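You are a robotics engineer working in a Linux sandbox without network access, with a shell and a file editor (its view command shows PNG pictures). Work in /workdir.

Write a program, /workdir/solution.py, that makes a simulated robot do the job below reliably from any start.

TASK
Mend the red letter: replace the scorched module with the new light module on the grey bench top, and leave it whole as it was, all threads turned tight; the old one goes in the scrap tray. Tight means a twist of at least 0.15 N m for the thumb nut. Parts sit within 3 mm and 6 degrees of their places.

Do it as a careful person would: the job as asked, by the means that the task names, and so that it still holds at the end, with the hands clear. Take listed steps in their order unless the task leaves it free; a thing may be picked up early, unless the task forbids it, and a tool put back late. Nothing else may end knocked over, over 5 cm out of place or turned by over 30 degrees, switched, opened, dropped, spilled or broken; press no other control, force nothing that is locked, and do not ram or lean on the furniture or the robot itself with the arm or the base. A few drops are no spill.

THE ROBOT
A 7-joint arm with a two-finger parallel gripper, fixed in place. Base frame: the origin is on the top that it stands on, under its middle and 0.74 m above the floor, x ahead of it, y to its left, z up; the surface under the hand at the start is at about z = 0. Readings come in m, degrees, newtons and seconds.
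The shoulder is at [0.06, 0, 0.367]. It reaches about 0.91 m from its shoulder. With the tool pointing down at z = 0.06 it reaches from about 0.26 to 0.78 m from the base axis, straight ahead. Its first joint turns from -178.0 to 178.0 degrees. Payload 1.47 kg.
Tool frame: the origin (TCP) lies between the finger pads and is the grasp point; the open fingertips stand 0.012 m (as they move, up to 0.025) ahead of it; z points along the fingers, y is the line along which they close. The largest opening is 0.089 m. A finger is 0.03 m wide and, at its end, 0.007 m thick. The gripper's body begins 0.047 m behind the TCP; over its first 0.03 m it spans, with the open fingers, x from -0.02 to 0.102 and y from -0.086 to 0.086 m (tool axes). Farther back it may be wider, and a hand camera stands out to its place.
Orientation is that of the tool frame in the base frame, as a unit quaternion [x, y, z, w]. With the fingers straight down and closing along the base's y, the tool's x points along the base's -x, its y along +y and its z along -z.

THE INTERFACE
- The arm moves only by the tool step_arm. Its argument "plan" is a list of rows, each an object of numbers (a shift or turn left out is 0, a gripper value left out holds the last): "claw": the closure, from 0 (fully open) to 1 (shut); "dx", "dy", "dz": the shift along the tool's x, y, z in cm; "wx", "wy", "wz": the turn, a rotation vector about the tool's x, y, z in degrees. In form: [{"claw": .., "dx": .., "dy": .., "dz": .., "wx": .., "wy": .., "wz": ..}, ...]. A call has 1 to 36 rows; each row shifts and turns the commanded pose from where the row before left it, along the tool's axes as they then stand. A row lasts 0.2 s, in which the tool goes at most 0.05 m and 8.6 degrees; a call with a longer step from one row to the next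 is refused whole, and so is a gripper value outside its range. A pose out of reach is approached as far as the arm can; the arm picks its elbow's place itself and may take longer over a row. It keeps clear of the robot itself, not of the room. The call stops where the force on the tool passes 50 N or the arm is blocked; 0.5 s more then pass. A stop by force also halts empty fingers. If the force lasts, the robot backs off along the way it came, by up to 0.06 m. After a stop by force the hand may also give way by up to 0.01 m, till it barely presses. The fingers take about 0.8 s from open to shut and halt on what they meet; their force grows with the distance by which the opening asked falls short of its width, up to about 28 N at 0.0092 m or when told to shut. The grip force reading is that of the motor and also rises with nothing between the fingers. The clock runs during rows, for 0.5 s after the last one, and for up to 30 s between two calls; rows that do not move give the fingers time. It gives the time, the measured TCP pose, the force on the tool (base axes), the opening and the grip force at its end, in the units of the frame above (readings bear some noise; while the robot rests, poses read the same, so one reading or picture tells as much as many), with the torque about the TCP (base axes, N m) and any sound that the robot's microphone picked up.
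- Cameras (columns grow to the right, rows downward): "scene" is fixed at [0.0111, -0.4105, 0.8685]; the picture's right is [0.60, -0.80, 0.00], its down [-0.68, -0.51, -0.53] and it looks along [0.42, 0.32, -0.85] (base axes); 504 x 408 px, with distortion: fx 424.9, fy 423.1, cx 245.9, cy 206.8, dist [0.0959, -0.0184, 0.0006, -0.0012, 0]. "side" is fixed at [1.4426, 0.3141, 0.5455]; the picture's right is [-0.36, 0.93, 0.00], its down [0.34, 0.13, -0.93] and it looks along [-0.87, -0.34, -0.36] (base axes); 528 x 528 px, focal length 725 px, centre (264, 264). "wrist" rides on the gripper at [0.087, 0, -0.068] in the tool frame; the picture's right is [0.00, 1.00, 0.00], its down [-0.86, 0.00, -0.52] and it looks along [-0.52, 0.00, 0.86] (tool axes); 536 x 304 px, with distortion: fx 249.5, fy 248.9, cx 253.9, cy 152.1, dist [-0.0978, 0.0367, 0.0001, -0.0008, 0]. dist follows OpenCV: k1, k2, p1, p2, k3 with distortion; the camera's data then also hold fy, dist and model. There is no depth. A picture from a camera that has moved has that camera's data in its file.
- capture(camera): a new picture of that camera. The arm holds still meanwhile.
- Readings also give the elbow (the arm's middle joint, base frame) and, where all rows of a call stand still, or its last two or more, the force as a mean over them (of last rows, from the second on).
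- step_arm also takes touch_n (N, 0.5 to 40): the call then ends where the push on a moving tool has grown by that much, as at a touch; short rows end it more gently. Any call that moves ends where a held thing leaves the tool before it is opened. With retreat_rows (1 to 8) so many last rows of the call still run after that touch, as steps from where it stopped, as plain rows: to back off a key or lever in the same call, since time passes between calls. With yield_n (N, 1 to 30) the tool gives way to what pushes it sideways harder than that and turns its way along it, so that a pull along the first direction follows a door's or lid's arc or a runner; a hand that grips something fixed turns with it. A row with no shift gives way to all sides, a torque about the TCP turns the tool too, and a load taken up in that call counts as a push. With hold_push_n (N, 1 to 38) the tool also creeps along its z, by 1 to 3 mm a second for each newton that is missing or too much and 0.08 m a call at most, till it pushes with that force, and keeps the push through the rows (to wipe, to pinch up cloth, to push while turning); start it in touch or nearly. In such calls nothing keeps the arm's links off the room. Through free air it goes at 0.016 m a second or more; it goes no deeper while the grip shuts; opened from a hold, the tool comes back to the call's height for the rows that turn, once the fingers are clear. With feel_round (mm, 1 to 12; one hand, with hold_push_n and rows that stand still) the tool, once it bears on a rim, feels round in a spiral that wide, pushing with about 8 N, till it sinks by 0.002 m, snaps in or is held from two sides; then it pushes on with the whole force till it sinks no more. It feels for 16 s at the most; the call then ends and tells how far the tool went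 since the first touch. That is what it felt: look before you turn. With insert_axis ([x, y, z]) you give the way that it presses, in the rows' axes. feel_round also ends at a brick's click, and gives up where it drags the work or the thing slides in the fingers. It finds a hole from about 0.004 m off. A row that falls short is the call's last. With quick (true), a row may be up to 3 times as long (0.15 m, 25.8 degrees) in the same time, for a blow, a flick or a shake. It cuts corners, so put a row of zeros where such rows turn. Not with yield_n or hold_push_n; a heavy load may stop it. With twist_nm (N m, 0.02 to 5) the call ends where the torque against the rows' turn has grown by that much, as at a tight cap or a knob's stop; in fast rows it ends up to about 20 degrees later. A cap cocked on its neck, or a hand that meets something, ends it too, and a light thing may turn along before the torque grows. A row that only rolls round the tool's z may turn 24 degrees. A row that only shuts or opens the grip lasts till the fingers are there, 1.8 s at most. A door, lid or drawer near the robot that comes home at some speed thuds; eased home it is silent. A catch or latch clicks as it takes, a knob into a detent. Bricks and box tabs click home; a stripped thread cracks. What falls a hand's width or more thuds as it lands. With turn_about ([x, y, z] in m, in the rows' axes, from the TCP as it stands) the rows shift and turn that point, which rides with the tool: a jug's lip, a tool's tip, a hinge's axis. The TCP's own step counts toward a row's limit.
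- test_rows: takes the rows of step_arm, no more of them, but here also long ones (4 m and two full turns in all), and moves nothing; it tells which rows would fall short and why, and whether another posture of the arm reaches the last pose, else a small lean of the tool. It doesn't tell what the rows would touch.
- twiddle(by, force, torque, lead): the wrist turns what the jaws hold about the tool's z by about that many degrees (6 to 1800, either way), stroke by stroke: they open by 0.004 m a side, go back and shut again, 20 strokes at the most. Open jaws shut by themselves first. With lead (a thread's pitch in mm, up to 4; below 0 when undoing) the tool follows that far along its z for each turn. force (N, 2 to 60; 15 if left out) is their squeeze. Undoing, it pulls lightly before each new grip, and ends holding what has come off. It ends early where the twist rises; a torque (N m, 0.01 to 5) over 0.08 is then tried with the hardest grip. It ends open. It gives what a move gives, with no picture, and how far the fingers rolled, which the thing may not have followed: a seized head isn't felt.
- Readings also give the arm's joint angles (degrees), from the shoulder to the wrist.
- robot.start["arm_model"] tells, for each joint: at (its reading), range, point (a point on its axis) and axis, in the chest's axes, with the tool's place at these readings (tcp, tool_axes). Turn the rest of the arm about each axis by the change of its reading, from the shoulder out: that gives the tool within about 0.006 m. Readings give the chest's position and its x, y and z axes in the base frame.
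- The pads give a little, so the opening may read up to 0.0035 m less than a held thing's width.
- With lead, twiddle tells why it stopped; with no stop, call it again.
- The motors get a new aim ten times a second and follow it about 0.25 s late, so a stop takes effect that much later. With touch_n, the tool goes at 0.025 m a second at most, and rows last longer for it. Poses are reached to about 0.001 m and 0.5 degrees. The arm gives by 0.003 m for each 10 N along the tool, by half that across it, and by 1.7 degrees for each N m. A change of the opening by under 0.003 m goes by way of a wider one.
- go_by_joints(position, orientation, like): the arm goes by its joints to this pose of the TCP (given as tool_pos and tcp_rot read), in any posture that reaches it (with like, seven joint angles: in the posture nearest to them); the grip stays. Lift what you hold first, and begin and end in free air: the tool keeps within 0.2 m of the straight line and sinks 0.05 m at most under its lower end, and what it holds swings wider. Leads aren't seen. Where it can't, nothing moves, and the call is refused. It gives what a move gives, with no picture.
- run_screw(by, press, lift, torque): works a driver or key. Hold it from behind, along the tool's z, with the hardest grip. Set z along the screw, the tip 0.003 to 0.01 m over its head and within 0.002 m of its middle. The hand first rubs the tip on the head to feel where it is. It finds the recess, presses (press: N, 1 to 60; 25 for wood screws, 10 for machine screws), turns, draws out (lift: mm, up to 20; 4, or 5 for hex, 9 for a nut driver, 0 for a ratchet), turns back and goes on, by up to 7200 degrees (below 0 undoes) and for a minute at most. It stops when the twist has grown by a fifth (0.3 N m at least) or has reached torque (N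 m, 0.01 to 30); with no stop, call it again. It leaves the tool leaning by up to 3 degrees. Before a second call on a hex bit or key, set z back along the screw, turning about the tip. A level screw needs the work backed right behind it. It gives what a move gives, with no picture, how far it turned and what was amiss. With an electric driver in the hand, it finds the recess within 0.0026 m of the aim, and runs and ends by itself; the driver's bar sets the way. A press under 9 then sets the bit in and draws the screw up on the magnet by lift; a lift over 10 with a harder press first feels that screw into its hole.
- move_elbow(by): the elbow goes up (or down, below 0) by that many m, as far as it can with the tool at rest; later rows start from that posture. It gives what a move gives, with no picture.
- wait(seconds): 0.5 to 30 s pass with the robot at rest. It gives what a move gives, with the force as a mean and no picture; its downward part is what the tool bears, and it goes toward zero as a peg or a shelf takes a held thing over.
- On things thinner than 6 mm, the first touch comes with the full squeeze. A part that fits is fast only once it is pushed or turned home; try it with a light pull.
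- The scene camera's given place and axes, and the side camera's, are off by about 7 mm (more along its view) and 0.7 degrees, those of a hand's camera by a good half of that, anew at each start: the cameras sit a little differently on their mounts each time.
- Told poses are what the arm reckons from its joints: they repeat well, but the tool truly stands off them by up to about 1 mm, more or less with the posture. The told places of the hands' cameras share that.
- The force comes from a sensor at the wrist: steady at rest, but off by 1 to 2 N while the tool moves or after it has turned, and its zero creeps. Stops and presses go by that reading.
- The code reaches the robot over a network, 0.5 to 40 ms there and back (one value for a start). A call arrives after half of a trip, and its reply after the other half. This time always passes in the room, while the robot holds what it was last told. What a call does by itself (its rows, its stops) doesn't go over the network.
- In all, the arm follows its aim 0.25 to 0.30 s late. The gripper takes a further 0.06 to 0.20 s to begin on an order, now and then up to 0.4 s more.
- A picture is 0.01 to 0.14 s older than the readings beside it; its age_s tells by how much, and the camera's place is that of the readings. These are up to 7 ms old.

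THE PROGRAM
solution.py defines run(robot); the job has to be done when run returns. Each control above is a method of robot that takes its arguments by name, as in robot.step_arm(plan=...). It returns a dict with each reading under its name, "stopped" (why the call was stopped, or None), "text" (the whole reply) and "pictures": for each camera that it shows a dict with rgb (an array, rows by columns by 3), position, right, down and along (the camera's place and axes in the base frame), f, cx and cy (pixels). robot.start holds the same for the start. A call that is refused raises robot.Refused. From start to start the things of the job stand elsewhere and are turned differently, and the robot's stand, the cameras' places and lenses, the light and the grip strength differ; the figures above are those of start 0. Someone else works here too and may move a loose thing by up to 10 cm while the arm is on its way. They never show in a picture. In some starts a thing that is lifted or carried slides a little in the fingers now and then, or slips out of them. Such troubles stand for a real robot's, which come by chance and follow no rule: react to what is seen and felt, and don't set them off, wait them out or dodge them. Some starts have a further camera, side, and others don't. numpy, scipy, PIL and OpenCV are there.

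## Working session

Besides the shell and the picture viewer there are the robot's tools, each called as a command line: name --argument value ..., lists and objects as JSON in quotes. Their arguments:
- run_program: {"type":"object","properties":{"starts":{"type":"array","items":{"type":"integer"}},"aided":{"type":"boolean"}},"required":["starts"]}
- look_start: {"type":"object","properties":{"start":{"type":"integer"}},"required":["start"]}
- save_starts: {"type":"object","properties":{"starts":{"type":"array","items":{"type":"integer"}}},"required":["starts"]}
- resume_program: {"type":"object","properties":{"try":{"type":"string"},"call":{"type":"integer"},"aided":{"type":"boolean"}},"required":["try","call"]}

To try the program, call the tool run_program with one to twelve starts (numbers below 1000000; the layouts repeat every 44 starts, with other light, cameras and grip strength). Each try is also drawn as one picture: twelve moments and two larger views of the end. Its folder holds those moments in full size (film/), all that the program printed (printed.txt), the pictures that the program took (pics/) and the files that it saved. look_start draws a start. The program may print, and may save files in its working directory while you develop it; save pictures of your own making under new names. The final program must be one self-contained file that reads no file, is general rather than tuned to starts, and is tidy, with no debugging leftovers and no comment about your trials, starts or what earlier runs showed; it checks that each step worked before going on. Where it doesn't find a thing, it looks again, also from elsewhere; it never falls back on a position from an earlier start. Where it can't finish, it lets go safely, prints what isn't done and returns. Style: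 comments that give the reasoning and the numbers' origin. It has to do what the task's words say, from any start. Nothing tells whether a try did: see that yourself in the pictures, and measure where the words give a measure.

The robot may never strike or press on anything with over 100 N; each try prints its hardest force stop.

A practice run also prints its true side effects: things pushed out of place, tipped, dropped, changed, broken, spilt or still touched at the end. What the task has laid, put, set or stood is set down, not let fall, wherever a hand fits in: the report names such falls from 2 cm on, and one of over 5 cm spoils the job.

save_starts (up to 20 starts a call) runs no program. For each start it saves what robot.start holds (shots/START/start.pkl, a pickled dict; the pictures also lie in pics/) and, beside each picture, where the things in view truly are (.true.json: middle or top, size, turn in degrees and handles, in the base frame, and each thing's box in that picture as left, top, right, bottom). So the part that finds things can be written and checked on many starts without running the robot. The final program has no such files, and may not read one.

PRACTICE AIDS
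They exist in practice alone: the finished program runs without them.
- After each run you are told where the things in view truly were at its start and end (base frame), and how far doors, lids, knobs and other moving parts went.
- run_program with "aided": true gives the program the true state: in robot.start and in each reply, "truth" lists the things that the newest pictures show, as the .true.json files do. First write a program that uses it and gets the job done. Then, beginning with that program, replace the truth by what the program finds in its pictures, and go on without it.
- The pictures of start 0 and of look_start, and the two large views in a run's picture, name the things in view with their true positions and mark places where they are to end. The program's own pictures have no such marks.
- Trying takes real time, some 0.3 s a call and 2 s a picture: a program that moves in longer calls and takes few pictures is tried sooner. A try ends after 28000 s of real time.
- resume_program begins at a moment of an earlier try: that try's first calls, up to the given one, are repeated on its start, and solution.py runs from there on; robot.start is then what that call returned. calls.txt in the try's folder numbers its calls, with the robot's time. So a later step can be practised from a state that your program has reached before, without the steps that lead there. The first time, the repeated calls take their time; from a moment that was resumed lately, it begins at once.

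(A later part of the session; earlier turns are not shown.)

```bash
cd /workdir; cat src/g_eyes.py
```

```text
# ---------------------------------------------------------------- what is known

class Thing:
    """A part, with its seat: its pose on what carries it (another thing, the arm, or None for the bench)."""

    def __init__(self, part, base=None, seat=None):
        self.part, self.base, self.seat = part, base, seat
        # Whether a search found it just where a single look had missed it, as happens in poor light.
        self.faint = False

    @property
    def pose(self):
        return self.seat if self.base is None else self.base.pose @ self.seat

    @pose.setter
    def pose(self, pose):
        self.seat = pose if self.base is None else inv(self.base.pose) @ pose

    def hand_to(self, base):
        self.base, self.pose = base, self.pose

    @property
    def upright(self):
        return tilt_of(self.pose) < 2


class Scene:
    """The things of the job, as they were last seen or left."""

    def __init__(self):
        self.letter, self.tray, self.new_module = Thing(LETTER), Thing(SCRAP_TRAY), Thing(LIGHT_MODULE)
        self.modules = [Thing(LIGHT_MODULE, self.letter, flat(x, y, BOARD_TOP, yaw)) for x, y, yaw in CRADLES]
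        self.plate = Thing(REFLECTOR, self.letter, shift(z=PLATE_SEAT))
        self.shell = Thing(RED_SHELL, self.letter, shift(z=PLAQUE_TOP))
        self.nuts = [Thing(THUMB_NUT, self.letter, shift(*stud, SHELL_TOP)) for stud in STUDS]
        self.bench = self.walls = None

    def room(self, points):
        """How far points are from walls and tall things; until the bench is mapped, one may stand anywhere."""
        tall = points[..., 2] - Bench.TALL if self.bench is None else self.bench.distance(points)
        return tall if self.walls is None else np.minimum(tall, self.walls.distance(points))

    def solids(self, but):
        """The (shape, pose) of all other things whose places are known."""
        things = [self.letter, self.tray, self.new_module, *self.modules, self.plate, self.shell, *self.nuts]
        return [(thing.part.shape, thing.pose) for thing in things if thing is not but and thing.seat is not None]

    def distance(self, points, but):
        """How far points are from the bench and from all other things."""
        return np.min([points[..., 2], *(shape.distance(pose, points) for shape, pose in self.solids(but))], axis=0)

    def settled(self, thing, pose):
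        """A measured pose, made exact if it is within the measuring error of standing level on something."""
        if tilt_of(pose) > (8 if thing.part.small else 1.5):
            return pose
        pose = flat(*pose[:3, 3], yaw_of(pose))
        below = self.distance(apply(raised(pose, 0.003), lifted(thing.part.shape.points[:, :2], 0)), thing).min()
        return raised(pose, 0.003 - below) if 0 < below < 0.006 else pose

    def free_places(self, thing, outline, yaws, margin):
        """The nearest places within easy reach where the outline lies that far from all else on the bench."""
        outline = lifted(outline[::3, :2], 0)
        middles = level_grid(self.letter.pose[:3, 3], 0.44, 0.02, 0).reshape(-1, 3)
        found = []
        for yaw in yaws:
            turned = turn(z=yaw_of(thing.pose) + yaw)
            room = self.bench.at(self.bench.elbow_room, middles[:, None] + apply(turned, outline)).min(1)
            found += [(3 * norm(middle[:2] - thing.pose[:2, 3]) + abs(yaw) / 400, shift(*middle) @ turned)
                      for middle in middles[room > margin] if 0.32 < bearing(middle)[0] < 0.64]
        places = []
        for cost, pose in sorted(found, key=lambda entry: entry[0]):
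            if (len(places) < 16 and all(apart(pose, other.seat) > 0.05 for other in places)
                    and all(shape.distance(other, apply(pose, outline)).min() > margin
                            for shape, other in self.solids(thing))):
                places.append(Place(pose, cost))
        return places


# A seat for a held thing, the cost of choosing it, and the roll that the hand is to make there.
Place = namedtuple("Place", "seat cost sweep", defaults=(0, 0))


# ---------------------------------------------------------------- looking

SURVEY_HEIGHT = 0.34
# A true match has 0.8 or more of its edge points on edges, a chance one about 0.4.
AGREES = 0.6
# Someone else may move a thing by 0.1.
MOVED_AT_MOST = 0.14


def best(fits):
    return max(fits, key=lambda result: result[1], default=(None, 0))


class Eyes:
    """Finds the things and keeps the scene up to date."""

    def __init__(self, arm, scene):
        self.arm, self.scene = arm, scene
        self.fixed = [camera for camera in arm.robot.start["pictures"] if camera != "wrist"]
        self.overview = []

    def look_down(self, point, z, roll=None, aside=0.0):
        """A wrist picture from over a point, or as near as the arm has room.

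        The roll counts from the camera facing away from the arm's axis; without one, any will do.
        """
        radius, direction = bearing(point)
        yaws = yaw_of(self.arm.pose) + np.arange(0, 360, 45) if roll is None else [direction + roll]
        frame = flat(*SHOULDER[:2], z, direction)
        self.arm.go([([down(*apply(frame, (np.clip(radius, 0.24, 0.62) + out, aside, 0)), yaw)], 10 * abs(out))
                     for yaw in yaws for out in (0, 0.05, -0.07)])
        return self.arm.look()

    def look_round(self, point, z, out):
        """Wrist pictures of a point from four sides, with the tool that far out from it."""
        views = []
        for yaw in bearing(point)[1] + np.array([-135, -45, 45, 135]) * np.sign(self.arm.joints[6] + 1e-3):
            try:
                self.arm.go([([down(*point[:2], z + up, yaw + more) @ shift(x=share * out)],
                              abs(more) / 30 + 1 - share + 20 * up)
                             for more in (0, -25, 25) for share in (1, 0) for up in (0, 0.06)], TOO_TIGHT / 2)
            except OutOfReach:
                continue
            views.append(self.arm.look())
        return views

    def letter_candidates(self):
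        """Places that may be the letter: from the start's pictures, then from further round the robot."""
        views = [View(picture) for picture in self.arm.robot.start["pictures"].values()]
        for direction in (0, -50, 50, -90, 90, None):
            found = [hit for view in views for hit in RED_SHELL.search(view, (0.3, 0, PLAQUE_TOP), 0.75, 2)]
            yield from (pose for score, pose in sorted(found, key=lambda hit: -hit[0]) if score > 0.42)
            if direction is not None:
                point = apply(flat(*SHOULDER[:2], 0, direction), (0.38, 0, 0))
                views = [self.look_down(point, SURVEY_HEIGHT), *map(self.arm.look, self.fixed)]

    def survey(self):
        """Find the letter, map the bench, and learn how the wrist camera sits."""
        self.arm.move(at_least(self.arm.pose, SURVEY_HEIGHT))
        for guess in self.letter_candidates():
            for _ in range(3):
                view = self.look_down(guess[:3, 3], SURVEY_HEIGHT)
                pose, share = best(fit([view], SHELL, hit) for _, hit in RED_SHELL.search(view, guess[:3, 3], 0.35, 2))
                if share < AGREES:
                    break
                if self.calibrate_on(pose):
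                    return
        raise Trouble("the red letter wasn't found")

    def take_overview(self):
        self.overview = [self.look_down(self.scene.letter.pose[:3, 3], SURVEY_HEIGHT, roll)
                         for roll in (-135, -45, 45, 135)]

    def map_bench(self):
        self.scene.bench = Bench(self.overview, self.scene.letter.pose, self.scene.walls)

    def calibrate_on(self, shell):
        """Come closer by stages, so that each stage's guess is within a few pixels."""
        letter = self.scene.letter
        letter.pose, self.scene.walls = at_height(shell, 0), Walls(shell)
        self.take_overview()
        views, before = list(self.overview), self.arm.mount
        for z, stations in ((SURVEY_HEIGHT, ()), (0.19, ((120, 0.07), (40, -0.08), (-40, 0.08), (-120, -0.07))),
                            (0.12, ((-100, 0), (0, 0), (100, 0)))):
            views += [self.look_down(letter.pose[:3, 3], z, *station) for station in stations]
            self.arm.mount, (shell, letter.pose) = calibrate(views, [(SHELL, shell), (PLAQUE, letter.pose)],
                                                             self.arm.mount)
            if min(fit([view], SHELL, shell, FIXED, 2)[1] for view in views) < 0.4:
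                # The views don't agree: the letter has been moved meanwhile.
                self.arm.mount = before
                return False
            self.map_bench()
        return True

    def confirm(self, view, thing):
        """Measure an upright thing that should be within a few mm of its known place; tells whether it is."""
        part, near, solids = thing.part, thing.pose, self.scene.solids(thing)
        pose, share = fit([view], part.shape, near, LEVEL, 8, solids)
        if share < 0.8:
            pose, share = best([(pose, share), *(fit([view], part.shape, shift(x, y) @ near, LEVEL, 6, solids)
                                                 for x, y in circle(0, 0, 0.003, 6))])
        if share > AGREES:
            thing.pose = pose
        return share > AGREES

    def still_there(self, view, thing):
        return self.confirm(view, thing) or thing.faint

    def sight_letter(self):
        """Measure the plaque anew: it lies loose, and creeps by a few mm when it is worked on."""
        scene, letter = self.scene, self.scene.letter
        # Without its covers, the pale circuit board passes for the plate.
        part, seat = next(((thing.part, thing.seat[2, 3]) for thing in (scene.shell, scene.plate)
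                           if thing.base is letter), (REFLECTOR, BOARD_TOP - PLATE_HEIGHT))
        for z, roll in ((0.17, None), (SURVEY_HEIGHT, 45), (0.17, 0), (SURVEY_HEIGHT, -45), (0.17, -60)):
            known = letter.pose
            view = self.look_down(known[:3, 3], z, roll)
            hits = [fit([view], part.shape, hit)[0] for _, hit in part.search(view, raised(known, seat)[:3, 3], 0.3)
                    if apart(hit, known) < MOVED_AT_MOST]
            pose, share = best(fit([view], PLAQUE, at_height(guess, 0), others=[
                (shape, guess @ inv(at_height(known, guess[2, 3])) @ place) for shape, place in scene.solids(letter)])
                for guess in [known, *hits])
            if share > AGREES:
                letter.pose = pose
                if z < SURVEY_HEIGHT and apart(pose, known) < 0.02:
                    return view
        raise Trouble("the letter is no longer found")

    def bench_views(self):
        """Ever more pictures of the bench: those at hand, new ones, and then from other places."""
        yield self.overview
        self.take_overview()
        yield self.overview + [self.arm.look(camera) for camera in self.fixed]
        for point in self.places_round(self.scene.letter.pose[:3, 3], 0.25):
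            yield self.look_round(point, 0.25, 0)

    def places_round(self, middle, radius):
        bench = self.scene.bench
        return [point for point in lifted(circle(*middle[:2], radius, 6), 0) if bench.at(bench.inside_tall, point) < 0]

    def find_on_bench(self, thing):
        """Find a thing that stands upright somewhere on the bench."""
        part, letter, bench = thing.part, self.scene.letter.pose, self.scene.bench
        for views in self.bench_views():
            hits = [hit for view in views for hit in part.search(view, letter[:3, 3], 0.55, 6)]
            tried = []
            for _, guess in sorted(hits, key=lambda hit: -hit[0]):
                # The leaflet shows the parts too, and the letter has modules of its own.
                place = guess[:3, 3]
                if (bench.at(bench.inside_tall, place) > 0.01 or PLAQUE.distance(letter, place) < 0.005
                        or any(apart(guess, other) < 0.03 for other in tried) or len(tried) > 3):
                    continue
                tried.append(guess)
                try:
                    view = self.look_down(place, 0.15)
                except OutOfReach:
                    continue
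                pose, share = best(fit([view], part.shape, hit, LEVEL, 8, self.scene.solids(thing))
                                   for _, hit in part.search(view, place, 0.04 + 2 * part.radius)
                                   if apart(hit, guess) < 0.04)
                if share > AGREES:
                    thing.base, thing.seat = None, pose
                    return
        raise Trouble(f"the {part.name} wasn't found")

    def poses_of_large(self, thing, point):
        """Fits for a large thing round a point, perhaps lying tilted on top of others."""
        views, part = self.look_round(point, 0.3, 0), thing.part
        hits = [(*hit, view) for view in views for z in (0, 0.025, 0.05)
                for hit in part.search(view, (*point[:2], z), 0.3, 2) if apart(hit[1], shift(*point)) < 0.2]
        # One view gives the outline its place in the picture; all of them then give its height and tilt.
        guesses = [fit([view], part.shape, hit, FREE, 10)[0] for _, hit, view in sorted(hits, key=lambda h: -h[0])[:12]]
        yield best(fit(views, part.shape, guess, FREE, 14) for guess in guesses)

    def poses_of_small(self, thing, point):
        """Fits for a small thing round a point, lying any way up: one for each place that has its colour."""
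        views, solids, bench, tried = self.look_round(point, 0.2, 0.03), self.scene.solids(thing), self.scene.bench, []
        for measure in SIGNS[thing.part].colours:
            for place in blobs(views, measure, point, 0.16, solids)[:3] if len(views) > 1 else []:
                if bench.at(bench.inside_tall, place) < 0.01 and all(norm(place - other) > 0.005 for other in tried):
                    tried.append(place)
                    close = self.look_round(place, TRAVEL_HEIGHT, 0.05)
                    yield fallen_pose(close if len(close) > 2 else close + views, thing.part, place, solids)

    def find_loose(self, thing):
        """Find a thing that has fallen or been moved: first round its last place, then further off."""
        if thing.part.small:
            # The close looks go between the fingers; no other thing is held while a small one is sought.
            self.arm.move(at_least(self.arm.pose, TRAVEL_HEIGHT))
            self.arm.open_to(FULL_GAP)
        last = thing.pose[:3, 3]
        for point in [last, *self.places_round(last, 0.18)]:
            for pose, share in (self.poses_of_small if thing.part.small else self.poses_of_large)(thing, point):
                if share > AGREES:
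                    thing.base, thing.seat = None, self.scene.settled(thing, pose)
                    return
        raise Trouble(f"the {thing.part.name} is no longer found")

    def find_again(self, thing):
        """Find a thing that isn't where it was known; the letter may have been moved with it."""
        letter, known = self.scene.letter, thing.pose
        if letter in (thing, thing.base):
            self.sight_letter()
        if thing is not letter and apart(thing.pose, known) < 0.003:
            self.find_loose(thing)
        thing.faint = apart(thing.pose, known) < 0.003
```

```bash
cd /workdir; cat src/h_hand.py
```

```text
# ---------------------------------------------------------------- grips

# The tool's pose in a part's frame, the width held, the cost of choosing it, and the roll to be made there.
Grip = namedtuple("Grip", "pose width cost sweep", defaults=(0, 0))
# The fingers come down this much wider than what they are to hold.
LEEWAY = 0.014
# The look before a grip is taken from this far back, where the fingers don't hide the thing.
HOVER = 0.04
# Leans about the closing line. Leaning towards the camera (above 0), the camera soon meets the bench.
LEANS = (-50, -40, -28, -16, 0, 16, 28)
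# Between flat fingers a thing can slide along the tool's x and z, and turn about its y. For a small thing,
# one picture can't tell these apart, so what is seen is put down to the slide that its weight makes.
IN_FINGERS, DOWN_FINGERS = (0.01, 0.0005, 0.005, 0.5, 10, 0.5), (1e-6, 0.0005, 0.005, 1e-4, 1e-4, 0.5)


def upright_grip(x, y, tips, yaw, width, cost=0.0, sweep=0):
    """A grip from above, with the fingertips that high over the part's underside."""
    return Grip(down(x, y, tips + tip_reach(width), yaw), width, cost, sweep)


def ell_grips(tips, width, cost=0):
    """Across the stem, beside the centre of mass; best with the camera over the foot, where it sees corners."""
    return [upright_grip(-0.048, -0.023 + along, tips, yaw, width, cost + more + 100 * along)
            for yaw, more in ((270, 0), (90, 3)) for along in (0, 0.03, 0.06)]


def strokes():
    """The rolls at which a stroke on a nut may begin, with its length and the cost of a short one."""
    return [(roll, sweep, 360 / sweep - 2) for roll in range(0, 360, 30) for sweep in (180, 120, 60)]


# The cradles' brackets stand 4 mm high under the fingertips. The plate is so thin that it is held
# safely only with the tips well past it, which they can't be when it lies flat on the bench.
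GRIPS = {THUMB_NUT: [upright_grip(0, 0, 0.003, yaw, NUT_WIDTH) for yaw in range(0, 360, 30)],
         RED_SHELL: ell_grips(0.012, SHELL_WIDTH),
         REFLECTOR: ell_grips(-0.008, PLATE_WIDTH) + ell_grips(-0.0003, PLATE_WIDTH, 8),
         SCORCHED_MODULE: [upright_grip(0, 0, 0.0053, yaw, MODULE_WIDTH) for yaw in (0, 180)],
         LIGHT_MODULE: [upright_grip(0, 0, 0.0048, yaw, MODULE_WIDTH) for yaw in (0, 180)]}
UNDOING_GRIPS = [upright_grip(0, 0, 0.003, roll, NUT_WIDTH, cost, -sweep) for roll, sweep, cost in strokes()]


def leaning_grips(thing, to_right):
    """Grips for a small thing that lies tipped over, or where the hand can't get straight above it.

    If it is to be righted, those cost least from which another lean brings it nearest to upright.
    """
    pose, grips = thing.pose, []
    corners, middle = apply(pose, thing.part.corners), apply(pose, thing.part.middle)
    # The fingers lie flat on it at quarter turns from its most level axis.
    axis = pose[:3, 2] if abs(pose[2, 2]) < 0.5 else pose[:3, 0]
    for yaw in range(0, 360, 15):
        for lean in LEANS[1:]:
            # The tips pass its middle by 3.5 mm. Leaning, they hold it near their lower corner.
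            tool = (down(*middle, np.degrees(np.arctan2(axis[1], axis[0])) + yaw) @ turn(y=lean)
                    @ shift(0.009 * np.sign(lean), 0, 0.0035 - tip_reach(MODULE_WIDTH)))
            left = min(tilt_of(down(0, 0, 0, 0) @ turn(y=other) @ inv(tool) @ pose) for other in LEANS)
            cost = abs(lean) / 40 + (yaw % 90 > 0) + to_right * max(left - 15, 0) / 10
            grips.append(Grip(inv(pose) @ tool, np.ptp(corners @ tool[:3, 1]), cost))
    return grips


def hand_probes(gap):
    """Balls that must stay clear of the things: fine ones over the fingertips, coarse ones for the rest."""
    x, y, z = np.meshgrid(np.linspace(-0.015, 0.015, 7), np.outer((-1, 1), gap / 2 + np.array([0, 0.004, 0.008])),
                          tip_reach(gap) - np.array([0, 0.008, 0.016, 0.03]))
    return np.vstack([np.column_stack([x.ravel(), y.ravel(), z.ravel(), 0 * z.ravel()]), hand_balls(gap)[4:]])


def visit(end, back, sweep):
    """The tool's poses when it comes from back to end, rolls by sweep and leaves again."""
    rolled = [end @ turn(z=part * sweep) for part in (0.5, 1)] if sweep else []
    return [back, end, *rolled, *(raised(pose, HOVER) for pose in rolled[1:])]


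def spiral(spacing, count):
    """Points that cover a disc evenly from its middle outwards (the sunflower pattern)."""
    k = np.arange(count)
    return 0.6 * spacing * np.sqrt(k)[:, None] * np.column_stack([np.cos(2.4 * k), np.sin(2.4 * k)])


# ---------------------------------------------------------------- picking and placing

class Hand:
    """Picks things up and sets them down. The seat of a held thing is its pose in the tool's frame."""

    def __init__(self, arm, eyes, scene):
        self.arm, self.eyes, self.scene = arm, eyes, scene
        self.thing = None

    def fits_in(self, tool, thing, gap):
        """Whether the hand is clear of all else there; the tips may just graze what the thing lies on."""
        probes = hand_probes(gap)
        return (self.scene.distance(apply(tool, probes[:, :3]), thing) - probes[:, 3]).min() > -0.0012

    def grasp(self, thing, grips, limit=TOO_TIGHT):
        """Shut the fingers on the thing with the best of the grips. Gives that grip, or None if it missed."""
        grips = [grip for grip in grips if self.fits_in(thing.pose @ grip.pose, thing, grip.width + LEEWAY)]
        if not grips:
            raise OutOfReach(f"the fingers have no room beside the {thing.part.name}")
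        self.arm.open_to(min(grip.width for grip in grips) + LEEWAY)
        ends = [thing.pose @ grip.pose for grip in grips]
        grip = grips[self.arm.go([(visit(end, end @ shift(z=-HOVER), grip.sweep), grip.cost)
                                  for end, grip in zip(ends, grips)], limit)]
        self.arm.open_to(grip.width + LEEWAY)
        # It may have been moved while the arm was on its way.
        if not thing.upright or self.eyes.still_there(self.arm.look(), thing):
            end = thing.pose @ grip.pose
            self.arm.move_exactly(end @ shift(z=0.005 - HOVER))
            if not self.arm.feel(end, 4, 0.004) or norm(change(self.arm.pose, end)[0]) < 0.0025:
                self.arm.open_to(0)
                # A module gripped askew may turn between the fingers until it lies flat on them.
                if (MODULE_HEIGHT if thing.part.small else grip.width) - 0.004 < self.arm.gap < grip.width + 0.004:
                    return grip
                self.arm.open_to(grip.width + LEEWAY)
            self.arm.move(end @ shift(z=-HOVER))
        self.eyes.find_again(thing)
        return None

    def take_over(self, thing):
        self.thing = thing
        thing.hand_to(self.arm)
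        if not thing.part.small:
            middles = lifted(np.vstack([np.array(CRADLES)[:, :2], STUDS]), thing.part.height / 2)
            self.arm.load = np.column_stack([apply(thing.seat, middles), [SHELL_WIDTH / 2] * len(middles)])

    def pick(self, thing, grips, limit=TOO_TIGHT):
        """Grasp the thing and lift it; tells whether that worked."""
        grip = self.grasp(thing, grips, limit)
        if grip is None:
            return False
        way_back = -HOVER * (thing.pose @ grip.pose)[:3, 2]
        # See how it lies in the shut fingers, while it still rests at its known height.
        if thing.upright:
            self.eyes.confirm(self.arm.look(), thing)
        self.take_over(thing)
        # Slowly, since shell and plate ride up their studs.
        self.arm.move(changed(self.arm.pose, way_back), step=0.005)
        return True

    def check_hold(self):
        """See that the thing is still held, and how it lies now. Gives the picture."""
        thing = self.thing
        if self.arm.gap < MODULE_HEIGHT - 0.004:
            raise Lost(f"the {thing.part.name} slipped out of the fingers")
        view, tool = self.arm.look(), self.arm.pose
        slack = DOWN_FINGERS if thing.part.small else IN_FINGERS

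        def slid(x, z, tip):
            guess = tool @ shift(x, 0, z + 0.02) @ turn(y=tip) @ shift(z=-0.02) @ thing.seat
            return fit([view], thing.part.shape, guess, slack, 8 if tip else 4, axes=tool[:3, :3])

        pose, share = best(slid(0, z, 0) for z in (0, 0.003, 0.006, 0.009))
        if share < 0.75 and not thing.part.small:
            pose, share = best([(pose, share), *(slid(x, z, tip) for x in (-0.005, 0, 0.005) for z in (0, 0.005)
                                                 for tip in (-12, -6, -2, 2, 6, 12))])
        # A small part's slide is measured no better than 1.2 mm.
        if share > AGREES and (not thing.part.small or change(thing.pose, pose)[0] @ tool[:3, 2] > 0.0012):
            thing.pose = pose
        return view

    def tool_for(self, pose):
        """The tool's pose that brings the held thing to this one."""
        return pose @ inv(self.thing.seat)

    def height_over(self, pose):
        """How high the gripped spot of the held thing still is over where it belongs."""
        return self.arm.pose[2, 3] - self.tool_for(pose)[2, 3]

    def bring(self, base, places, above):
        """Carry the held thing that far above the best of the places on the base.

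        Gives that place, or None if the base has been moved meanwhile.
        """
        ends = [self.tool_for(Thing(None, base, place.seat).pose) for place in places]
        place = places[self.arm.go([(visit(end, raised(end, above), place.sweep), place.cost)
                                    for end, place in zip(ends, places)])]
        view = self.check_hold()
        return place if base is None or self.eyes.still_there(view, base) else None

    def set_down(self, base, places):
        """Set the held thing down by touch, on another place if something is in the way; tells whether it was."""
        while places:
            place = self.bring(base, places, 0.03)
            if place is None:
                break
            pose = Thing(None, base, place.seat).pose
            end = self.tool_for(pose)
            self.arm.move(raised(end, 0.03))
            if not self.arm.feel(raised(end, 0.005), 3, 0.004):
                self.arm.feel(raised(self.arm.pose, -0.012), 2, 0.001)
            if self.height_over(pose) < 0.0095:
                self.release(base, pose)
                return True
            self.arm.move(raised(end, 0.035))
            places = [other for other in places if apart(other.seat, place.seat) > self.thing.part.radius]
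        return False

    def insert(self, seat, mouth, home, spacing):
        """Lower the held thing into a seat on the letter whose mouth is that high over it; tells whether it is in.

        The play is no wider than the arm's steps, so where the thing lands on the rim,
        it is lifted and tried a little to the side. Under the height home it is in.
        """
        letter, clear = self.scene.letter, mouth + 0.003
        pose = letter.pose @ seat
        self.arm.move(at_height(self.tool_for(pose), self.arm.pose[2, 3]))
        if self.arm.feel(raised(self.tool_for(pose), clear), 4, 0.004) and self.height_over(pose) > clear + 0.004:
            return False
        for offset in spiral(spacing, 16):
            pose = letter.pose @ seat
            self.arm.move_exactly(raised(shift(*offset) @ self.tool_for(pose), clear))
            for force in (2, 3, 3, 3):
                before = self.height_over(pose)
                self.arm.feel(raised(self.arm.pose, -before - 0.002), force, 0.001 if mouth < 0.01 else 0.002)
                if self.height_over(pose) < home:
                    return True
                # Friction on the studs also stops it, but then it has made headway.
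                if self.height_over(pose) > min(before, mouth) - 0.001:
                    break
            self.arm.move(raised(self.arm.pose, clear - self.height_over(pose)), step=0.005)
            self.eyes.confirm(self.check_hold(), letter)
        return False

    def forget(self):
        """The held thing is on its own from here."""
        if self.thing is not None:
            self.thing.hand_to(None)
        self.thing, self.arm.load = None, np.zeros((0, 4))

    def release(self, base, pose):
        """Let go of the thing at that pose on the base, back off, and see that it lies there."""
        thing = self.thing
        self.forget()
        thing.base, thing.pose = base, pose
        self.back_off()
        view = self.arm.look()
        if base is not None:
            self.eyes.confirm(view, base)
        if not (thing.upright and self.eyes.confirm(view, thing)):
            self.eyes.find_loose(thing)
            thing.hand_to(base)

    def back_off(self):
        self.arm.open_to(self.arm.gap + LEEWAY)
        self.arm.move(self.arm.pose @ shift(z=-HOVER), step=0.015)

    def let_go(self):
        """Give up safely: lower what is held until it rests on something, and leave it there."""
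        if self.thing is not None:
            self.arm.feel(at_height(self.arm.pose, 0.02), 3, 0.004)
        self.forget()
        self.back_off()
```

```bash
cd /workdir; cat src/i_job.py; cat dev/q6.py; cat dev/build.sh; cat dev/wrap.py dev/main.py
```

```text
# ---------------------------------------------------------------- the job

# The nut is bored out over its first 3 mm, so it rides on the stud's end at this height.
# From there it takes 6 turns of 1 mm pitch to reach the shell.
NUT_LEAD_IN, PITCH = 0.003, 0.001
NUT_FREE = STUD_TOP - NUT_LEAD_IN
THREAD = 360 * (NUT_FREE - SHELL_TOP) / PITCH
# 0.15 N m is asked, and the reading may be off by 0.03. A weak grip may slip before the first figure.
TWISTS = (0.24, 0.21, 0.18)
# Free places on the plaque, clear of the fingers that grip shell and plate.
NUT_RESTS = ((0.065, 0.085), (0.065, 0.025), (0.025, 0.060), (0.025, 0.100))
# The plate is parked across the crook of the shell, where the fingertips have room to pass it.
# Its centre of mass then lies 0.02 within its supports.
ACROSS_SHELL = flat(-0.0114, -0.0466, SHELL_HEIGHT, -165)
# The task allows 3 mm and 6 degrees; a little is kept back for the error of measuring.
SEAT_SHIFT, SEAT_TURN = 0.0026, 5
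ATTEMPTS = 6


def roll_rows(angle, per_row=ROW_ROLL):
    count = max(1, int(np.ceil(abs(angle) / per_row)))
    return [{"wz": float(angle / count)} for _ in range(count)]


class Job:
    def __init__(self, robot):
        self.scene = Scene()
        self.arm = Arm(robot, self.scene.room)
        self.eyes = Eyes(self.arm, self.scene)
        self.hand = Hand(self.arm, self.eyes, self.scene)
        self.letter, self.cradle = self.scene.letter, None

    def steps(self):
        scene = self.scene
        return [("find the letter", self.eyes.survey),
                ("take off the first thumb nut", partial(self.take_off_nut, scene.nuts[0])),
                ("take off the second thumb nut", partial(self.take_off_nut, scene.nuts[1])),
                ("take off the shell", self.take_off_shell),
                ("take off the reflector plate", self.take_off_plate),
                ("put the scorched module in the scrap tray", self.scrap_old_module),
                ("fit the new module", self.fit_new_module),
                ("put back the reflector plate", self.put_back_plate),
                ("put back the shell", self.put_back_shell),
                ("screw the first thumb nut tight", partial(self.put_back_nut, scene.nuts[0], STUDS[0])),
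                ("screw the second thumb nut tight", partial(self.put_back_nut, scene.nuts[1], STUDS[1])),
                ("check the finished letter", self.check_letter)]

    # ------------------------------------------------------------ moving a thing, whatever befalls it

    def transfer(self, thing, base, put):
        """Pick the thing up and call put, until that tells that it lies on the base as it should."""
        for _ in range(ATTEMPTS):
            try:
                if self.fetch(thing) and put():
                    return
                if self.hand.thing is thing:
                    # Either it or the base isn't where it is thought to be: begin afresh with an empty hand.
                    self.put_aside(thing)
                    self.eyes.find_again(base)
            except Lost:
                self.hand.forget()
                self.arm.move(drawn_back(self.arm.pose, TRAVEL_HEIGHT + 0.02))
                self.eyes.find_loose(thing)
        raise Trouble(f"the {thing.part.name} couldn't be brought to its place")

    def fetch(self, thing):
        """Get the thing into the hand, upright and in its proper grip; tells whether that worked."""
        for _ in range(ATTEMPTS):
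            if thing.part is THUMB_NUT and self.on_stud(thing):
                if self.unscrew(thing):
                    return True
                continue
            try:
                if tilt_of(thing.pose) < (2 if thing.part.small else 30):
                    if self.hand.pick(thing, GRIPS[thing.part], TOO_TIGHT / 2 if thing.part.small else TOO_TIGHT):
                        return True
                    continue
            except OutOfReach:
                pass
            if not thing.part.small:
                raise Trouble(f"the {thing.part.name} lies where it can't be gripped")
            scrap = thing.part is SCORCHED_MODULE
            if self.hand.pick(thing, leaning_grips(thing, not scrap)):
                if scrap:
                    return True
                self.put_aside(thing)
        return False

    def put_aside(self, thing):
        """Set the held thing on the bare bench, with room for the fingers beside it; tells whether it is upright."""
        for margin in (0.07, 0.03) if thing.part.small else (0.04, 0.022):
            if self.hand.set_down(None, self.places_aside(thing, margin)):
                return thing.upright
        raise Trouble(f"there is no free place for the {thing.part.name}")

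    def places_aside(self, thing, margin):
        outline, yaws = thing.part.shape.points, range(-180, 180, 30)
        if thing.part is RED_SHELL:
            outline = np.vstack([outline, apply(ACROSS_SHELL, PLATE.points)])
        if not thing.part.small:
            return self.scene.free_places(thing, outline, yaws, margin)
        # A small thing is set down as upright as the hand can lean; it topples the rest of the way.
        held = min((down(0, 0, 0, 0) @ turn(y=lean) @ thing.seat for lean in LEANS), key=tilt_of)
        places = [Place(spot.seat @ turn(z=yaw) @ self.resting(thing, held), spot.cost)
                  for spot in self.scene.free_places(thing, outline, [0], margin)[:6] for yaw in yaws]
        return [place for place in places
                if self.hand.fits_in(raised(self.hand.tool_for(place.seat), 0.003), thing, 0.05)]

    @staticmethod
    def resting(thing, pose):
        """The same attitude, with the thing's middle over the origin and its lowest corner on the ground."""
        return shift(*-apply(pose, thing.part.middle)[:2], -apply(pose, thing.part.corners)[:, 2].min()) @ pose

    def seat(self, thing, seats, above, mouth, spacing):
        """Put the held thing into one of its seats on the letter; tells whether it then sits right."""
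        place = self.hand.bring(self.letter, [Place(seat) for seat in seats], above)
        if place is None or not self.hand.insert(place.seat, mouth, 0.002, spacing):
            return False
        self.hand.release(self.letter, self.letter.pose @ place.seat)
        step, rotation = change(thing.seat, place.seat)
        return norm(step) < SEAT_SHIFT and norm(rotation) < SEAT_TURN

    # ------------------------------------------------------------ the thumb nuts

    def on_stud(self, nut):
        seat = inv(self.letter.pose) @ nut.pose
        return (tilt_of(seat) < 45 and seat[2, 3] > SHELL_TOP - 0.003
                and min(apart(seat, shift(*stud)) for stud in STUDS) < 0.004)

    def new_grip(self, angle, lower=0.0):
        """Let go of the nut, roll back by that angle and grip it again."""
        rows = roll_rows(angle)
        rows[0]["dz"] = float(100 * lower)
        self.arm.run_rows([opening(NUT_WIDTH + 0.008), *rows, opening(0)])
        if self.arm.gap < NUT_WIDTH - 0.005:
            raise Lost("the thumb nut fell off its stud")

    def unscrew(self, nut):
        """Turn a nut off its stud and hold it just above; tells whether it could be gripped.

        The first stroke is a half one: gripped anew across it, the nut is centred both ways.
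        """
        nut.pose = flat(*nut.pose[:3, 3], yaw_of(nut.pose))
        grip = self.hand.grasp(nut, UNDOING_GRIPS)
        if grip is None:
            return False
        angle, to_go = grip.sweep / 2, 360 * (NUT_FREE - nut.pose[2, 3]) / PITCH
        while to_go > -THREAD / 2:
            # The hand rises after the nut, never before it, so that it presses the loose plaque down.
            rise = PITCH * np.clip(to_go, 0, -angle) / 360
            self.arm.run_rows([*roll_rows(angle), {"dz": float(-100 * rise)}])
            nut.pose, to_go = raised(nut.pose, rise), to_go + angle
            if to_go < -120:
                # The letter weighs more than this pull.
                low = self.arm.pose
                if not self.arm.feel(raised(low, 0.006), 3, 0.001):
                    nut.pose = self.arm.pose @ inv(grip.pose)
                    self.hand.take_over(nut)
                    return True
                self.arm.move(low)
            self.new_grip(-angle)
            angle = grip.sweep
        raise Trouble("the thumb nut doesn't come off")

    def screw_down(self, sweep):
        """Turn the held nut down its stud; tells whether it went all the way."""
        angle, turned, early_stops = sweep / 2, 0, 0
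        slid = self.hand.thing.seat[2, 3] - GRIPS[THUMB_NUT][0].pose[2, 3]
        while turned < 2 * THREAD and early_stops < 2:
            sink, first = PITCH * np.clip(THREAD - turned, 0, angle) / 360, yaw_of(self.arm.pose)
            # A stop comes late, so the last turn is made slowly.
            rows = [{"dz": float(100 * sink)}, *roll_rows(angle, ROW_ROLL if turned < THREAD - 400 else 10)]
            stopped = self.arm.run_rows(rows, twist_nm=0.1)
            if stopped:
                angle = wrap(first - yaw_of(self.arm.pose) - 90) + 90
            self.new_grip(-angle, slid * (slid > 0.001))
            angle, turned, slid = sweep, turned + angle, 0
            if stopped and turned > THREAD - 540:
                return True
            # Stiff so early, it is cocked on the thread and must not be forced.
            early_stops = early_stops + 1 if stopped else 0
        return False

    def tighten(self, sweep):
        angle = min(sweep, 105)
        for twist in TWISTS:
            if self.arm.run_rows(roll_rows(angle, 3), twist_nm=twist):
                return
            self.new_grip(-angle)
        raise Trouble("the fingers slip on the thumb nut before it is tight")

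    def take_off_nut(self, nut):
        def put():
            rests = [flat(x, y, PLAQUE_TOP, yaw) for x, y in NUT_RESTS for yaw in range(0, 360, 45)]
            free = [Place(rest) for rest in rests if all(
                apart(self.letter.pose @ rest, other.pose) > 0.05 for other in self.scene.nuts if other is not nut)]
            return self.hand.set_down(self.letter, free) and nut.upright

        self.eyes.sight_letter()
        self.transfer(nut, self.letter, put)

    def put_back_nut(self, nut, stud):
        def put():
            place = self.hand.bring(self.letter, [Place(flat(*stud, NUT_FREE, roll), cost, sweep)
                                                  for roll, sweep, cost in strokes()], 0.025)
            if place is None or not self.hand.insert(place.seat, NUT_LEAD_IN, NUT_LEAD_IN / 2, 0.001):
                return False
            down_home = self.screw_down(place.sweep)
            if down_home:
                self.tighten(place.sweep)
            seat = shift(*stud, SHELL_TOP if down_home else NUT_FREE)
            self.hand.release(self.letter, self.letter.pose @ seat)
            return down_home and norm(change(nut.seat, seat)[0]) < SEAT_SHIFT

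        self.eyes.sight_letter()
        self.transfer(nut, self.letter, put)

    # ------------------------------------------------------------ shell, plate and modules

    def take_off_shell(self):
        self.eyes.take_overview()
        self.eyes.sight_letter()
        self.eyes.map_bench()
        self.transfer(self.scene.shell, None, partial(self.put_aside, self.scene.shell))

    def take_off_plate(self):
        plate, shell = self.scene.plate, self.scene.shell
        self.eyes.sight_letter()
        self.transfer(plate, shell, lambda: self.hand.set_down(shell, [Place(ACROSS_SHELL)]) and plate.upright)

    def find_scorched(self):
        view = self.eyes.sight_letter()
        top = lifted(np.vstack([oblong(0.03, 0.014), oblong(0.012, 0.014)]), MODULE_HEIGHT)
        shades = [np.median(view.colours(view.project(apply(module.pose, top)))) for module in self.scene.modules]
        if min(shades) > 0.6 * np.median(shades):
            raise Trouble("no module looks scorched")
        old = self.scene.modules[np.argmin(shades)]
        old.part, self.cradle = SCORCHED_MODULE, old.seat
        return old

    def scrap_old_module(self):
        def put():
            lying = self.resting(old, old.pose)
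            places = [Place(flat(0, 0, TRAY_FLOOR, yaw) @ lying) for yaw in range(0, 360, 30)]
            return self.hand.set_down(tray, places) and apart(old.pose, tray.pose) < (TRAY_WIDTH - MODULE_LENGTH) / 2

        tray = self.scene.tray
        self.eyes.find_on_bench(tray)
        old = self.find_scorched()
        self.transfer(old, tray, put)

    def fit_new_module(self):
        module, seats = self.scene.new_module, [self.cradle, self.cradle @ turn(z=180)]
        self.eyes.find_on_bench(module)
        self.transfer(module, self.letter, partial(self.seat, module, seats, 0.025, CRADLE_TOP - BOARD_TOP, 0.001))

    def put_back_plate(self):
        plate, mouth = self.scene.plate, STUD_TOP - PLATE_SEAT
        self.eyes.sight_letter()
        self.transfer(plate, self.letter, partial(self.seat, plate, [shift(z=PLATE_SEAT)], mouth + 0.008, mouth, 0.0015))

    def put_back_shell(self):
        # The studs meet the holes in its top when it is 0.014 over the plaque.
        shell, above = self.scene.shell, STUD_TOP - PLAQUE_TOP + 0.008
        self.eyes.sight_letter()
        self.transfer(shell, self.letter, partial(self.seat, shell, [shift(z=PLAQUE_TOP)], above, 0.014, 0.0015))

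    def check_letter(self):
        view, shell = self.eyes.sight_letter(), self.scene.shell
        if not self.eyes.confirm(view, shell) or apart(shell.pose, self.letter.pose) > 0.003:
            raise Trouble("the shell isn't seen in its place")
        tops = apply(self.letter.pose, lifted(STUDS, SHELL_TOP + NUT_HEIGHT))
        if any(yellowness(view.colours(view.project(top[None])))[0] < 0.3 for top in tops[view.shows(tops)]):
            raise Trouble("a thumb nut isn't seen on its stud")


def run(robot):
    job = Job(robot)
    steps = job.steps()
    for done, (_, step) in enumerate(steps):
        try:
            step()
        except (Trouble, robot.Refused) as trouble:
            print(f"Stopped, because {trouble}. Not done: {'; '.join(name for name, _ in steps[done:])}.")
            try:
                job.hand.let_go()
            except (Trouble, robot.Refused) as further:
                print(f"The hand couldn't be drawn back, because {further}.")
            return
    print("The letter is mended.")
# offline dry run of the whole job over layouts, with a kinematic fake robot and true places
exec(open('/workdir/dev/vis.py').read())
sys.path.insert(0,'dev'); from rect import truth
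V='-v' in sys.argv
class Fake:
    class Refused(Exception): pass
    def __init__(s,start):
        s.start=start; s.b=Body(start); s.q=np.array([start['joint angles']]); s.T=s.b.tools(s.b.frames(s.q))[0]; s.gap=FULL_GAP; s.w=0; s.sw=0; s.rows=0; s.width=0.02
    def reply(s,stop=None): return {'tool_pos':s.T[:3,3],'tcp_rot':Rotation.from_matrix(s.T[:3,:3]).as_quat(),'joint angles':s.q[0],'finger_gap':s.gap,'stopped':stop,'text':''}
    def step_arm(s,plan,touch_n=None,twist_nm=None):
        path=[]
        if touch_n and touch_n<4 and abs(plan[0]['dz'])<0.25 and plan[0]['dz']>0: plan=plan[:4]
        for r in plan:
            if 'claw' in r: s.gap=max(s.width*(r['claw']==1),(1-r['claw'])*FULL_GAP)
            s.T=s.T@shift(*[r.get(k,0)/100 for k in('dx','dy','dz')])@turn(*[r.get(k,0) for k in('wx','wy','wz')]); path.append(s.T)
        w=0
        for T in path:
            s.q,e=s.b.follow(s.q,T[None],8); w=max(w,100*(e[0]>0.002)+s.b.strain(s.q,np.vstack([hand_balls(s.gap),s.j.arm.load]),s.room)[0])
        s.w=max(s.w,w); s.rows+=len(plan)+2; V and len(plan)>3 and 'claw' not in plan[0] and 'dx' in plan[0] and print('   ',ps(s.T),np.round(s.q[0]),'%.1f'%w)
        return s.reply('twist' if twist_nm and abs(plan[-1]['wz'])<=10 else None)
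    def go_by_joints(s,position,orientation,like):
        s.q=np.array([like]); s.T=s.b.tools(s.b.frames(s.q))[0]; s.sw+=1; V and print('    J',np.round(like)); return s.reply()
def dry(i):
    r=Fake(pickle.load(open(f'shots/{i}/start.pkl','rb'))); T=truth(i); j=r.j=Job(r); j.arm.read(r.reply()); e=j.eyes; sc=j.scene; out=[]
    P=lambda n:flat(*T[n]['centre'][:2],0,T[n]['yaw']); L=P('letter shell'); M=P('light module'); TR=P('scrap tray') if 'scrap tray' in T else L@flat(-0.25,-0.1+0.04*(i%5),0,20)
    leaf=apply(inv(L),T['leaflet']['centre']) if 'leaflet' in T else (0,0.25,0)
    class B(Bench):
        def __init__(s):
            s.points=level_grid(L[:3,3],s.HALF,s.CELL,0); p=apply(inv(L),s.points); x,y=p[...,0],p[...,1]
            tall=((y>leaf[1]-0.1)&(abs(x-leaf[0])<0.23))|(y>0.38)|(x>0.6)|(y<-0.39)
            s.elbow_room=s.depth(~tall&(STAND.distance(shift(z=-STAND_LOW),s.points)>0)&(TRAY.distance(TR,s.points)>0.01)&(MODULE.distance(M,s.points)>0.01)&(PLAQUE.distance(L,s.points)>0.005))
            tall&=STAND.distance(shift(z=-STAND_LOW),s.points)>0.06
            s.inside_tall=s.depth(tall)-s.depth(~tall)
    bench=B(); W=Walls(L); r.room=lambda p:np.minimum(bench.distance(p),W.distance(p))
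    j.arm.look=lambda *a:None; e.confirm=lambda *a:True; j.hand.check_hold=lambda:None; j.hand.height_over=lambda p:0
    def mapb(): sc.bench=bench
    e.map_bench=mapb
    def survey():
        j.arm.move(at_least(j.arm.pose,SURVEY_HEIGHT)); r.w=0; e.look_down(L[:3,3],SURVEY_HEIGHT); sc.letter.pose,sc.walls=L,W; e.take_overview(); mapb()
        for z,ss in ((0.19, ((120, 0.07), (40, -0.08), (-40, 0.08), (-120, -0.07))),(0.12, ((-100, 0), (0, 0), (100, 0)))):
            for s in ss: e.look_down(L[:3,3],z,*s)
    e.survey=survey; e.sight_letter=lambda:e.look_down(L[:3,3],0.17)
    def fob(t): t.seat=TR if t is sc.tray else M; e.look_down(t.seat[:3,3],0.15)
    e.find_on_bench=fob
    def fs():
        e.sight_letter(); o=sc.modules[int(sys.argv[1])]; o.part,j.cradle=SCORCHED_MODULE,o.seat; return o
    j.find_scorched=fs; j.check_letter=e.sight_letter
    ot=j.arm.open_to
    def open_to(g):
        if g==0: r.width=r.gap-LEEWAY
        ot(g)
    j.arm.open_to=open_to
    g0=j.hand.grasp; note=[]
    def grasp(t,*a):
        g=g0(t,*a); 
        if abs(g.sweep) not in (0,180) or g.cost: note.append('c%.1f'%g.cost)
        return g
    j.hand.grasp=grasp
    for k,(n,f) in enumerate(j.steps()):
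        V and print(n); t=time.time()
        try: f()
        except Trouble as x: out.append('FAIL %s: %s'%(n,x)); break
        out.append('%.0f%s%s'%(r.w,'J'*r.sw,''.join(note))); r.w=r.sw=0; note.clear()
    return out,r.rows*0.2
for i in [int(a) for a in sys.argv[2:] if a!='-v']:
    t=time.time(); o,s=dry(i); print('%2d'%i,' '.join('%-5s'%x for x in o),'sim %.0f cpu %.0fs'%(s,time.time()-t),flush=True)
#!/bin/bash
# build.sh [extra dev files]: dev build with logging;  build.sh final: tidy build
cd /workdir
if [ "$1" = final ]; then cat src/[a-z]_*.py > solution.py; else cat src/[a-z]_*.py "$@" dev/wrap.py dev/main.py > solution.py; fi
python -c "import ast;ast.parse(open('solution.py').read())" && wc -l solution.py

# ================= dev only
import pickle, time as _time, builtins as _b, traceback as _tb
np.set_printoptions(precision=2, suppress=True, linewidth=200)
_T0=_time.time(); _LOG=open('log.txt','w')
def log(*a): _b.print('%.0f'%(_time.time()-_T0),*a,file=_LOG,flush=True)
def ps(T): return 'None' if T is None else '(%.1f %.1f %.1f y%.1f t%.1f)'%(*(T[:3,3]*1000),yaw_of(T),min(tilt_of(T),180-tilt_of(T)))
class Spy:
    def __init__(s,r): s.r=r; s.start=r.start; s.Refused=r.Refused; s.n=0; s.truth=r.start.get('truth'); s.last=r.start
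    def __getattr__(s,name):
        def call(**kw):
            try: o=getattr(s.r,name)(**kw)
            except s.Refused as e: log('REFUSED',name,str(e)[:300]); raise
            s.n+=1
            if o.get('truth'): s.truth=o['truth']
            if name=='capture':
                d=dict(o['pictures'][kw['camera']]); d.update(truth=o.get('truth'),tool_p=s.last['tool_pos'],tool_R=Rotation.from_quat(s.last['tcp_rot']).as_matrix(),gap=s.last['finger_gap'],cam=kw['camera'])
                pickle.dump(d,open('s_%04d.pkl'%s.n,'wb')); log('#%d cap'%s.n,kw['camera']); return o
            a={k:v for k,v in kw.items() if k not in('plan','orientation','position','like')}
            if 'plan' in kw: a['n']=len(kw['plan'])
            x={k:v for k,v in o.items() if v and k not in ('text','truth','pictures','chest position','chest axes','elbow','joint angles','tcp_rot',"joints allow a turn about the tool's z of",'clock','tool_pos','ft_force','mean force','wrist_torque','finger_gap','finger_force') and not k.startswith('stopped in')}
            if 'tool_pos' in o and name!='test_rows':
                s.last=o; T=shift(*o['tool_pos']); T[:3,:3]=Rotation.from_quat(o['tcp_rot']).as_matrix()
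                log('#%d'%s.n,name[:4],' '.join('%s=%s'%kv for kv in a.items()),'t%.0f'%o['clock'],ps(T),'F',o.get('mean force',o['ft_force']),'T',o['wrist_torque'],'g%.1f/%.0f'%(o['finger_gap']*1e3,o['finger_force']),'q',[int(round(q)) for q in o['joint angles']],str(x).replace('the commanded pose now lies on the row','')[:110] if x else '')
            else: log('#%d'%s.n,name,a,str(x)[:400])
            return o
        return call
    def true(s,name):
        return [flat(t['centre'][0],t['centre'][1],t['foot_top_z'][0],t['yaw']) for t in s.truth if t['name']==name and 'centre' in t]
    def tr(s,*names):
        for t in s.truth or []:
            if 'centre' in t and any(n in t['name'] for n in names): log('   T',t['name'],t['centre'],t['yaw'],t['tilt'],t['foot_top_z'])
_fit=fit; _Q=0
def fit(views,shape,guess,*a,**k):
    p,q=_fit(views,shape,guess,*a,**k); _Q or log('   fit',[n for n,v in globals().items() if v is shape],ps(guess),'->',ps(p),'%.2f'%q); return p,q
def _trace(cls,name,fmt=None):
    f=getattr(cls,name)
    def g(self,*a,**k):
        if fmt is None: log('>>',name,*[x.part.name+ps(x.pose if x.seat is not None else None) if hasattr(x,'part') else x.name for x in a if hasattr(x,'part') or hasattr(x,'name')])
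        t=_time.time(); r=f(self,*a,**k)
        if fmt is not None: log('  ',name,fmt(self,a,r),'%.1fs'%(_time.time()-t))
        return r
    setattr(cls,name,g)
_trace(Arm,'plan_rows',lambda s,a,r:'n%d cost %.2f worst %.2f opt %s'%(len(a[0]),*r[:3]))
_trace(Arm,'plan_joints',lambda s,a,r:'cost %.2f worst %.2f opt %d h %.2f %s'%(*r[:3],a[2],np.round(r[4])))
_trace(Part,'search',lambda s,a,r:s.name+' '+' '.join('%.2f%s'%(x,ps(p)) for x,p in r[:3]))
_cal=calibrate
def calibrate(*a):
    m,p=_cal(*a); log('   mount',m[:3,3]*1e3,change(np.eye(4),m)[1],*map(ps,p)); pickle.dump(m,open('mount.pkl','wb')); return m,p
for _c in (Job,Hand,Eyes):
    for _n in [n for n,v in vars(_c).items() if type(v).__name__=='function' and not n.startswith('_') and n not in ('on_stud','height_over','look_down','fits_in','tool_for','steps','new_grip','confirm','still_there','places_aside','check_hold','back_off','forget','take_over','places_round')]: _trace(_c,_n)
_run=run
def print(*a): log('PRINT',*a); _b.print(*a)
_blobs=blobs
def blobs(v,m,*a):
    r=_blobs(v,m,*a); log('   blobs',m.__name__,*[np.round(x*1e3) for x in r[:6]]); return r
_fp=fallen_pose
def fallen_pose(v,part,point,solids):
    global _Q; _Q=1; r=_fp(v,part,point,solids); _Q=0; log('   fallen',part.name,np.round(point*1e3),ps(r[0]),'tilt %.0f share %.2f'%(tilt_of(r[0]),r[1])); return r
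_fl=Eyes.find_loose
def _fl2(s,thing):
    pickle.dump(([([n for n,v in globals().items() if v is sh][0],p) for sh,p in s.scene.solids(thing)],thing.part.name,thing.pose),open('loose_%04d.pkl'%s.arm.robot.n,'wb'))
    _fl(s,thing); log('   FOUND',thing.part.name,ps(thing.pose),'tilt %.0f'%tilt_of(thing.pose),'mid',apply(thing.pose,thing.part.middle)*1e3); s.arm.robot.tr(thing.part.name.replace('red ',''))
Eyes.find_loose=_fl2
_ch=Hand.check_hold
def _ch2(s):
    global _Q; _Q=1; a=s.thing.seat
    try: v=_ch(s)
    finally: _Q=0
    r=s.arm.robot; t=[x for x in r.true(s.thing.part.name.replace('red ','letter ')) if apart(x,s.thing.pose)<0.02] if r.truth else []
    log('   held',s.thing.part.name,'moved',*[np.round(x*k,1) for x,k in zip(change(a,s.thing.seat),(1e3,1))],'share %.2f'%_fit([v],s.thing.part.shape,s.thing.pose,FIXED,2)[1],ps(s.thing.pose),'true',*map(ps,t)); return v
Hand.check_hold=_ch2
_cf=Eyes.confirm
def _cf2(s,v,t):
    global _Q; _Q=1; a=t.pose; r=_cf(s,v,t); _Q=0
    log('   confirm',t.part.name,ps(a),'->',ps(t.pose),'share %.2f'%_fit([v],t.part.shape,t.pose,LEVEL if not r else FIXED,6 if not r else 2,s.scene.solids(t))[1],'' if r else 'UNSEEN'); return r
Eyes.confirm=_cf2
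def run(robot):
    try: _run(globals().get('Spy2',Spy)(robot))
    except Exception: log(_tb.format_exc()); _b.print(_tb.format_exc()[-300:])
    log('END')
```

```bash
cd /workdir; cat dev/vis.py | head -30; OMP_NUM_THREADS=1 python dev/q6.py 1 5 -v | sed -n '/second thumb nut$/,/take off the shell/p' | head -40
```

```text
import pickle,glob,json,sys,time
PIXEL_ORIGIN=0.5
for f in sorted(glob.glob('/workdir/src/[a-y]_*.py')): exec(compile(open(f).read(),f,'exec'))
np.set_printoptions(precision=2,suppress=True,linewidth=170)
def load(f,mount=np.eye(4)):
    d=pickle.load(open(f,'rb')); T=shift(*d['tool_p']); T[:3,:3]=d['tool_R']
    v=View(d,mount,T,d['gap']); v.truth=d.get('truth'); v.name=f.split('/')[-1][:-4]; v.d=d; return v
def tp(v,name,k=0):
    t=[t for t in v.truth if t['name']==name and 'centre' in t][k]
    return flat(t['centre'][0],t['centre'][1],t['foot_top_z'][0],t['yaw'])
def ps(T): return '(%.1f %.1f %.1f yaw %.2f tilt %.2f)'%(*(T[:3,3]*1000),yaw_of(T),tilt_of(T))
def draw(v,items,sc=2,crop=None):
    im=cv2.resize(v.rgb.astype(np.uint8),None,fx=sc,fy=sc,interpolation=cv2.INTER_CUBIC); allp=[]
    for it in items:
        pts,sl,m=v.match(it[0],it[1],2,it[2] if len(it)>2 else ())
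        if not len(pts): continue
        for p,e in zip((v.project(pts)+.5)*sc-.5,m):
            cv2.circle(im,(int(round(p[0])),int(round(p[1]))),1,(0,255,0) if abs(e)<0.8 else (0,120,255),-1); allp.append(p)
    if crop and allp:
        c=np.mean(allp,0); im=cv2.getRectSubPix(im,(crop,crop),(float(int(c[0]))+.5,float(int(c[1]))+.5))
    cv2.putText(im,getattr(v,'name',''),(3,12),0,0.45,(255,255,0),1)
    return im
def mont(ims,cols,out='/workdir/dev/m.png'):
    h=max(i.shape[0] for i in ims); w=max(i.shape[1] for i in ims)
    ims=[cv2.copyMakeBorder(i,0,h-i.shape[0],0,w-i.shape[1],0) for i in ims]
    while len(ims)%cols: ims.append(ims[0]*0)
    cv2.imwrite(out,np.vstack([np.hstack(ims[k:k+cols]) for k in range(0,len(ims),cols)])[...,::-1])
take off the second thumb nut
    (206.0 -265.0 170.0 yaw 90.00 tilt 180.00) [ -95.  -18.   37.  162.   19.   34. -165.] 0.0
    (206.0 -265.0 320.0 yaw 90.00 tilt 180.00) [ -93.  -38.   27.  148.   18.   68. -167.] 0.5
    J [ -63.  -16.  -10.  145.  -22.   31. -126.]
    J [-34.   6. -48. 143. -61.  -5. -84.]
    J [  -5.   27.  -86.  140. -101.  -41.  -43.]
    J [  24.   49. -123.  138. -140.  -78.   -1.]
    (152.0 -191.0 117.9 yaw 60.00 tilt 180.00) [   8.   35.  -90.  160. -116.  -39.  -19.] 0.0
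    (152.0 -191.0 77.9 yaw 60.00 tilt 180.00) [  -7.   32.  -73.  162. -103.  -31.  -32.] 0.0
    (152.0 -191.0 89.9 yaw -120.00 tilt 180.00) [   3.   50.  -82.  163.  -97.  -50. -214.] 254.8
    (141.0 -290.0 67.9 yaw -165.00 tilt 180.00) [ -16.   62.  -73.  143.  -95.  -58. -168.] 209.6
    (141.0 -290.0 42.9 yaw -165.00 tilt 180.00) [ -19.   64.  -68.  142.  -90.  -57. -171.] 3.7
    (141.0 -290.0 38.9 yaw -165.00 tilt 180.00) [ -19.   64.  -67.  142.  -90.  -56. -171.] 4.2
    (141.0 -290.0 78.9 yaw -165.00 tilt 180.00) [ -15.   61.  -75.  143.  -97.  -59. -167.] 2.6
take off the shell
```

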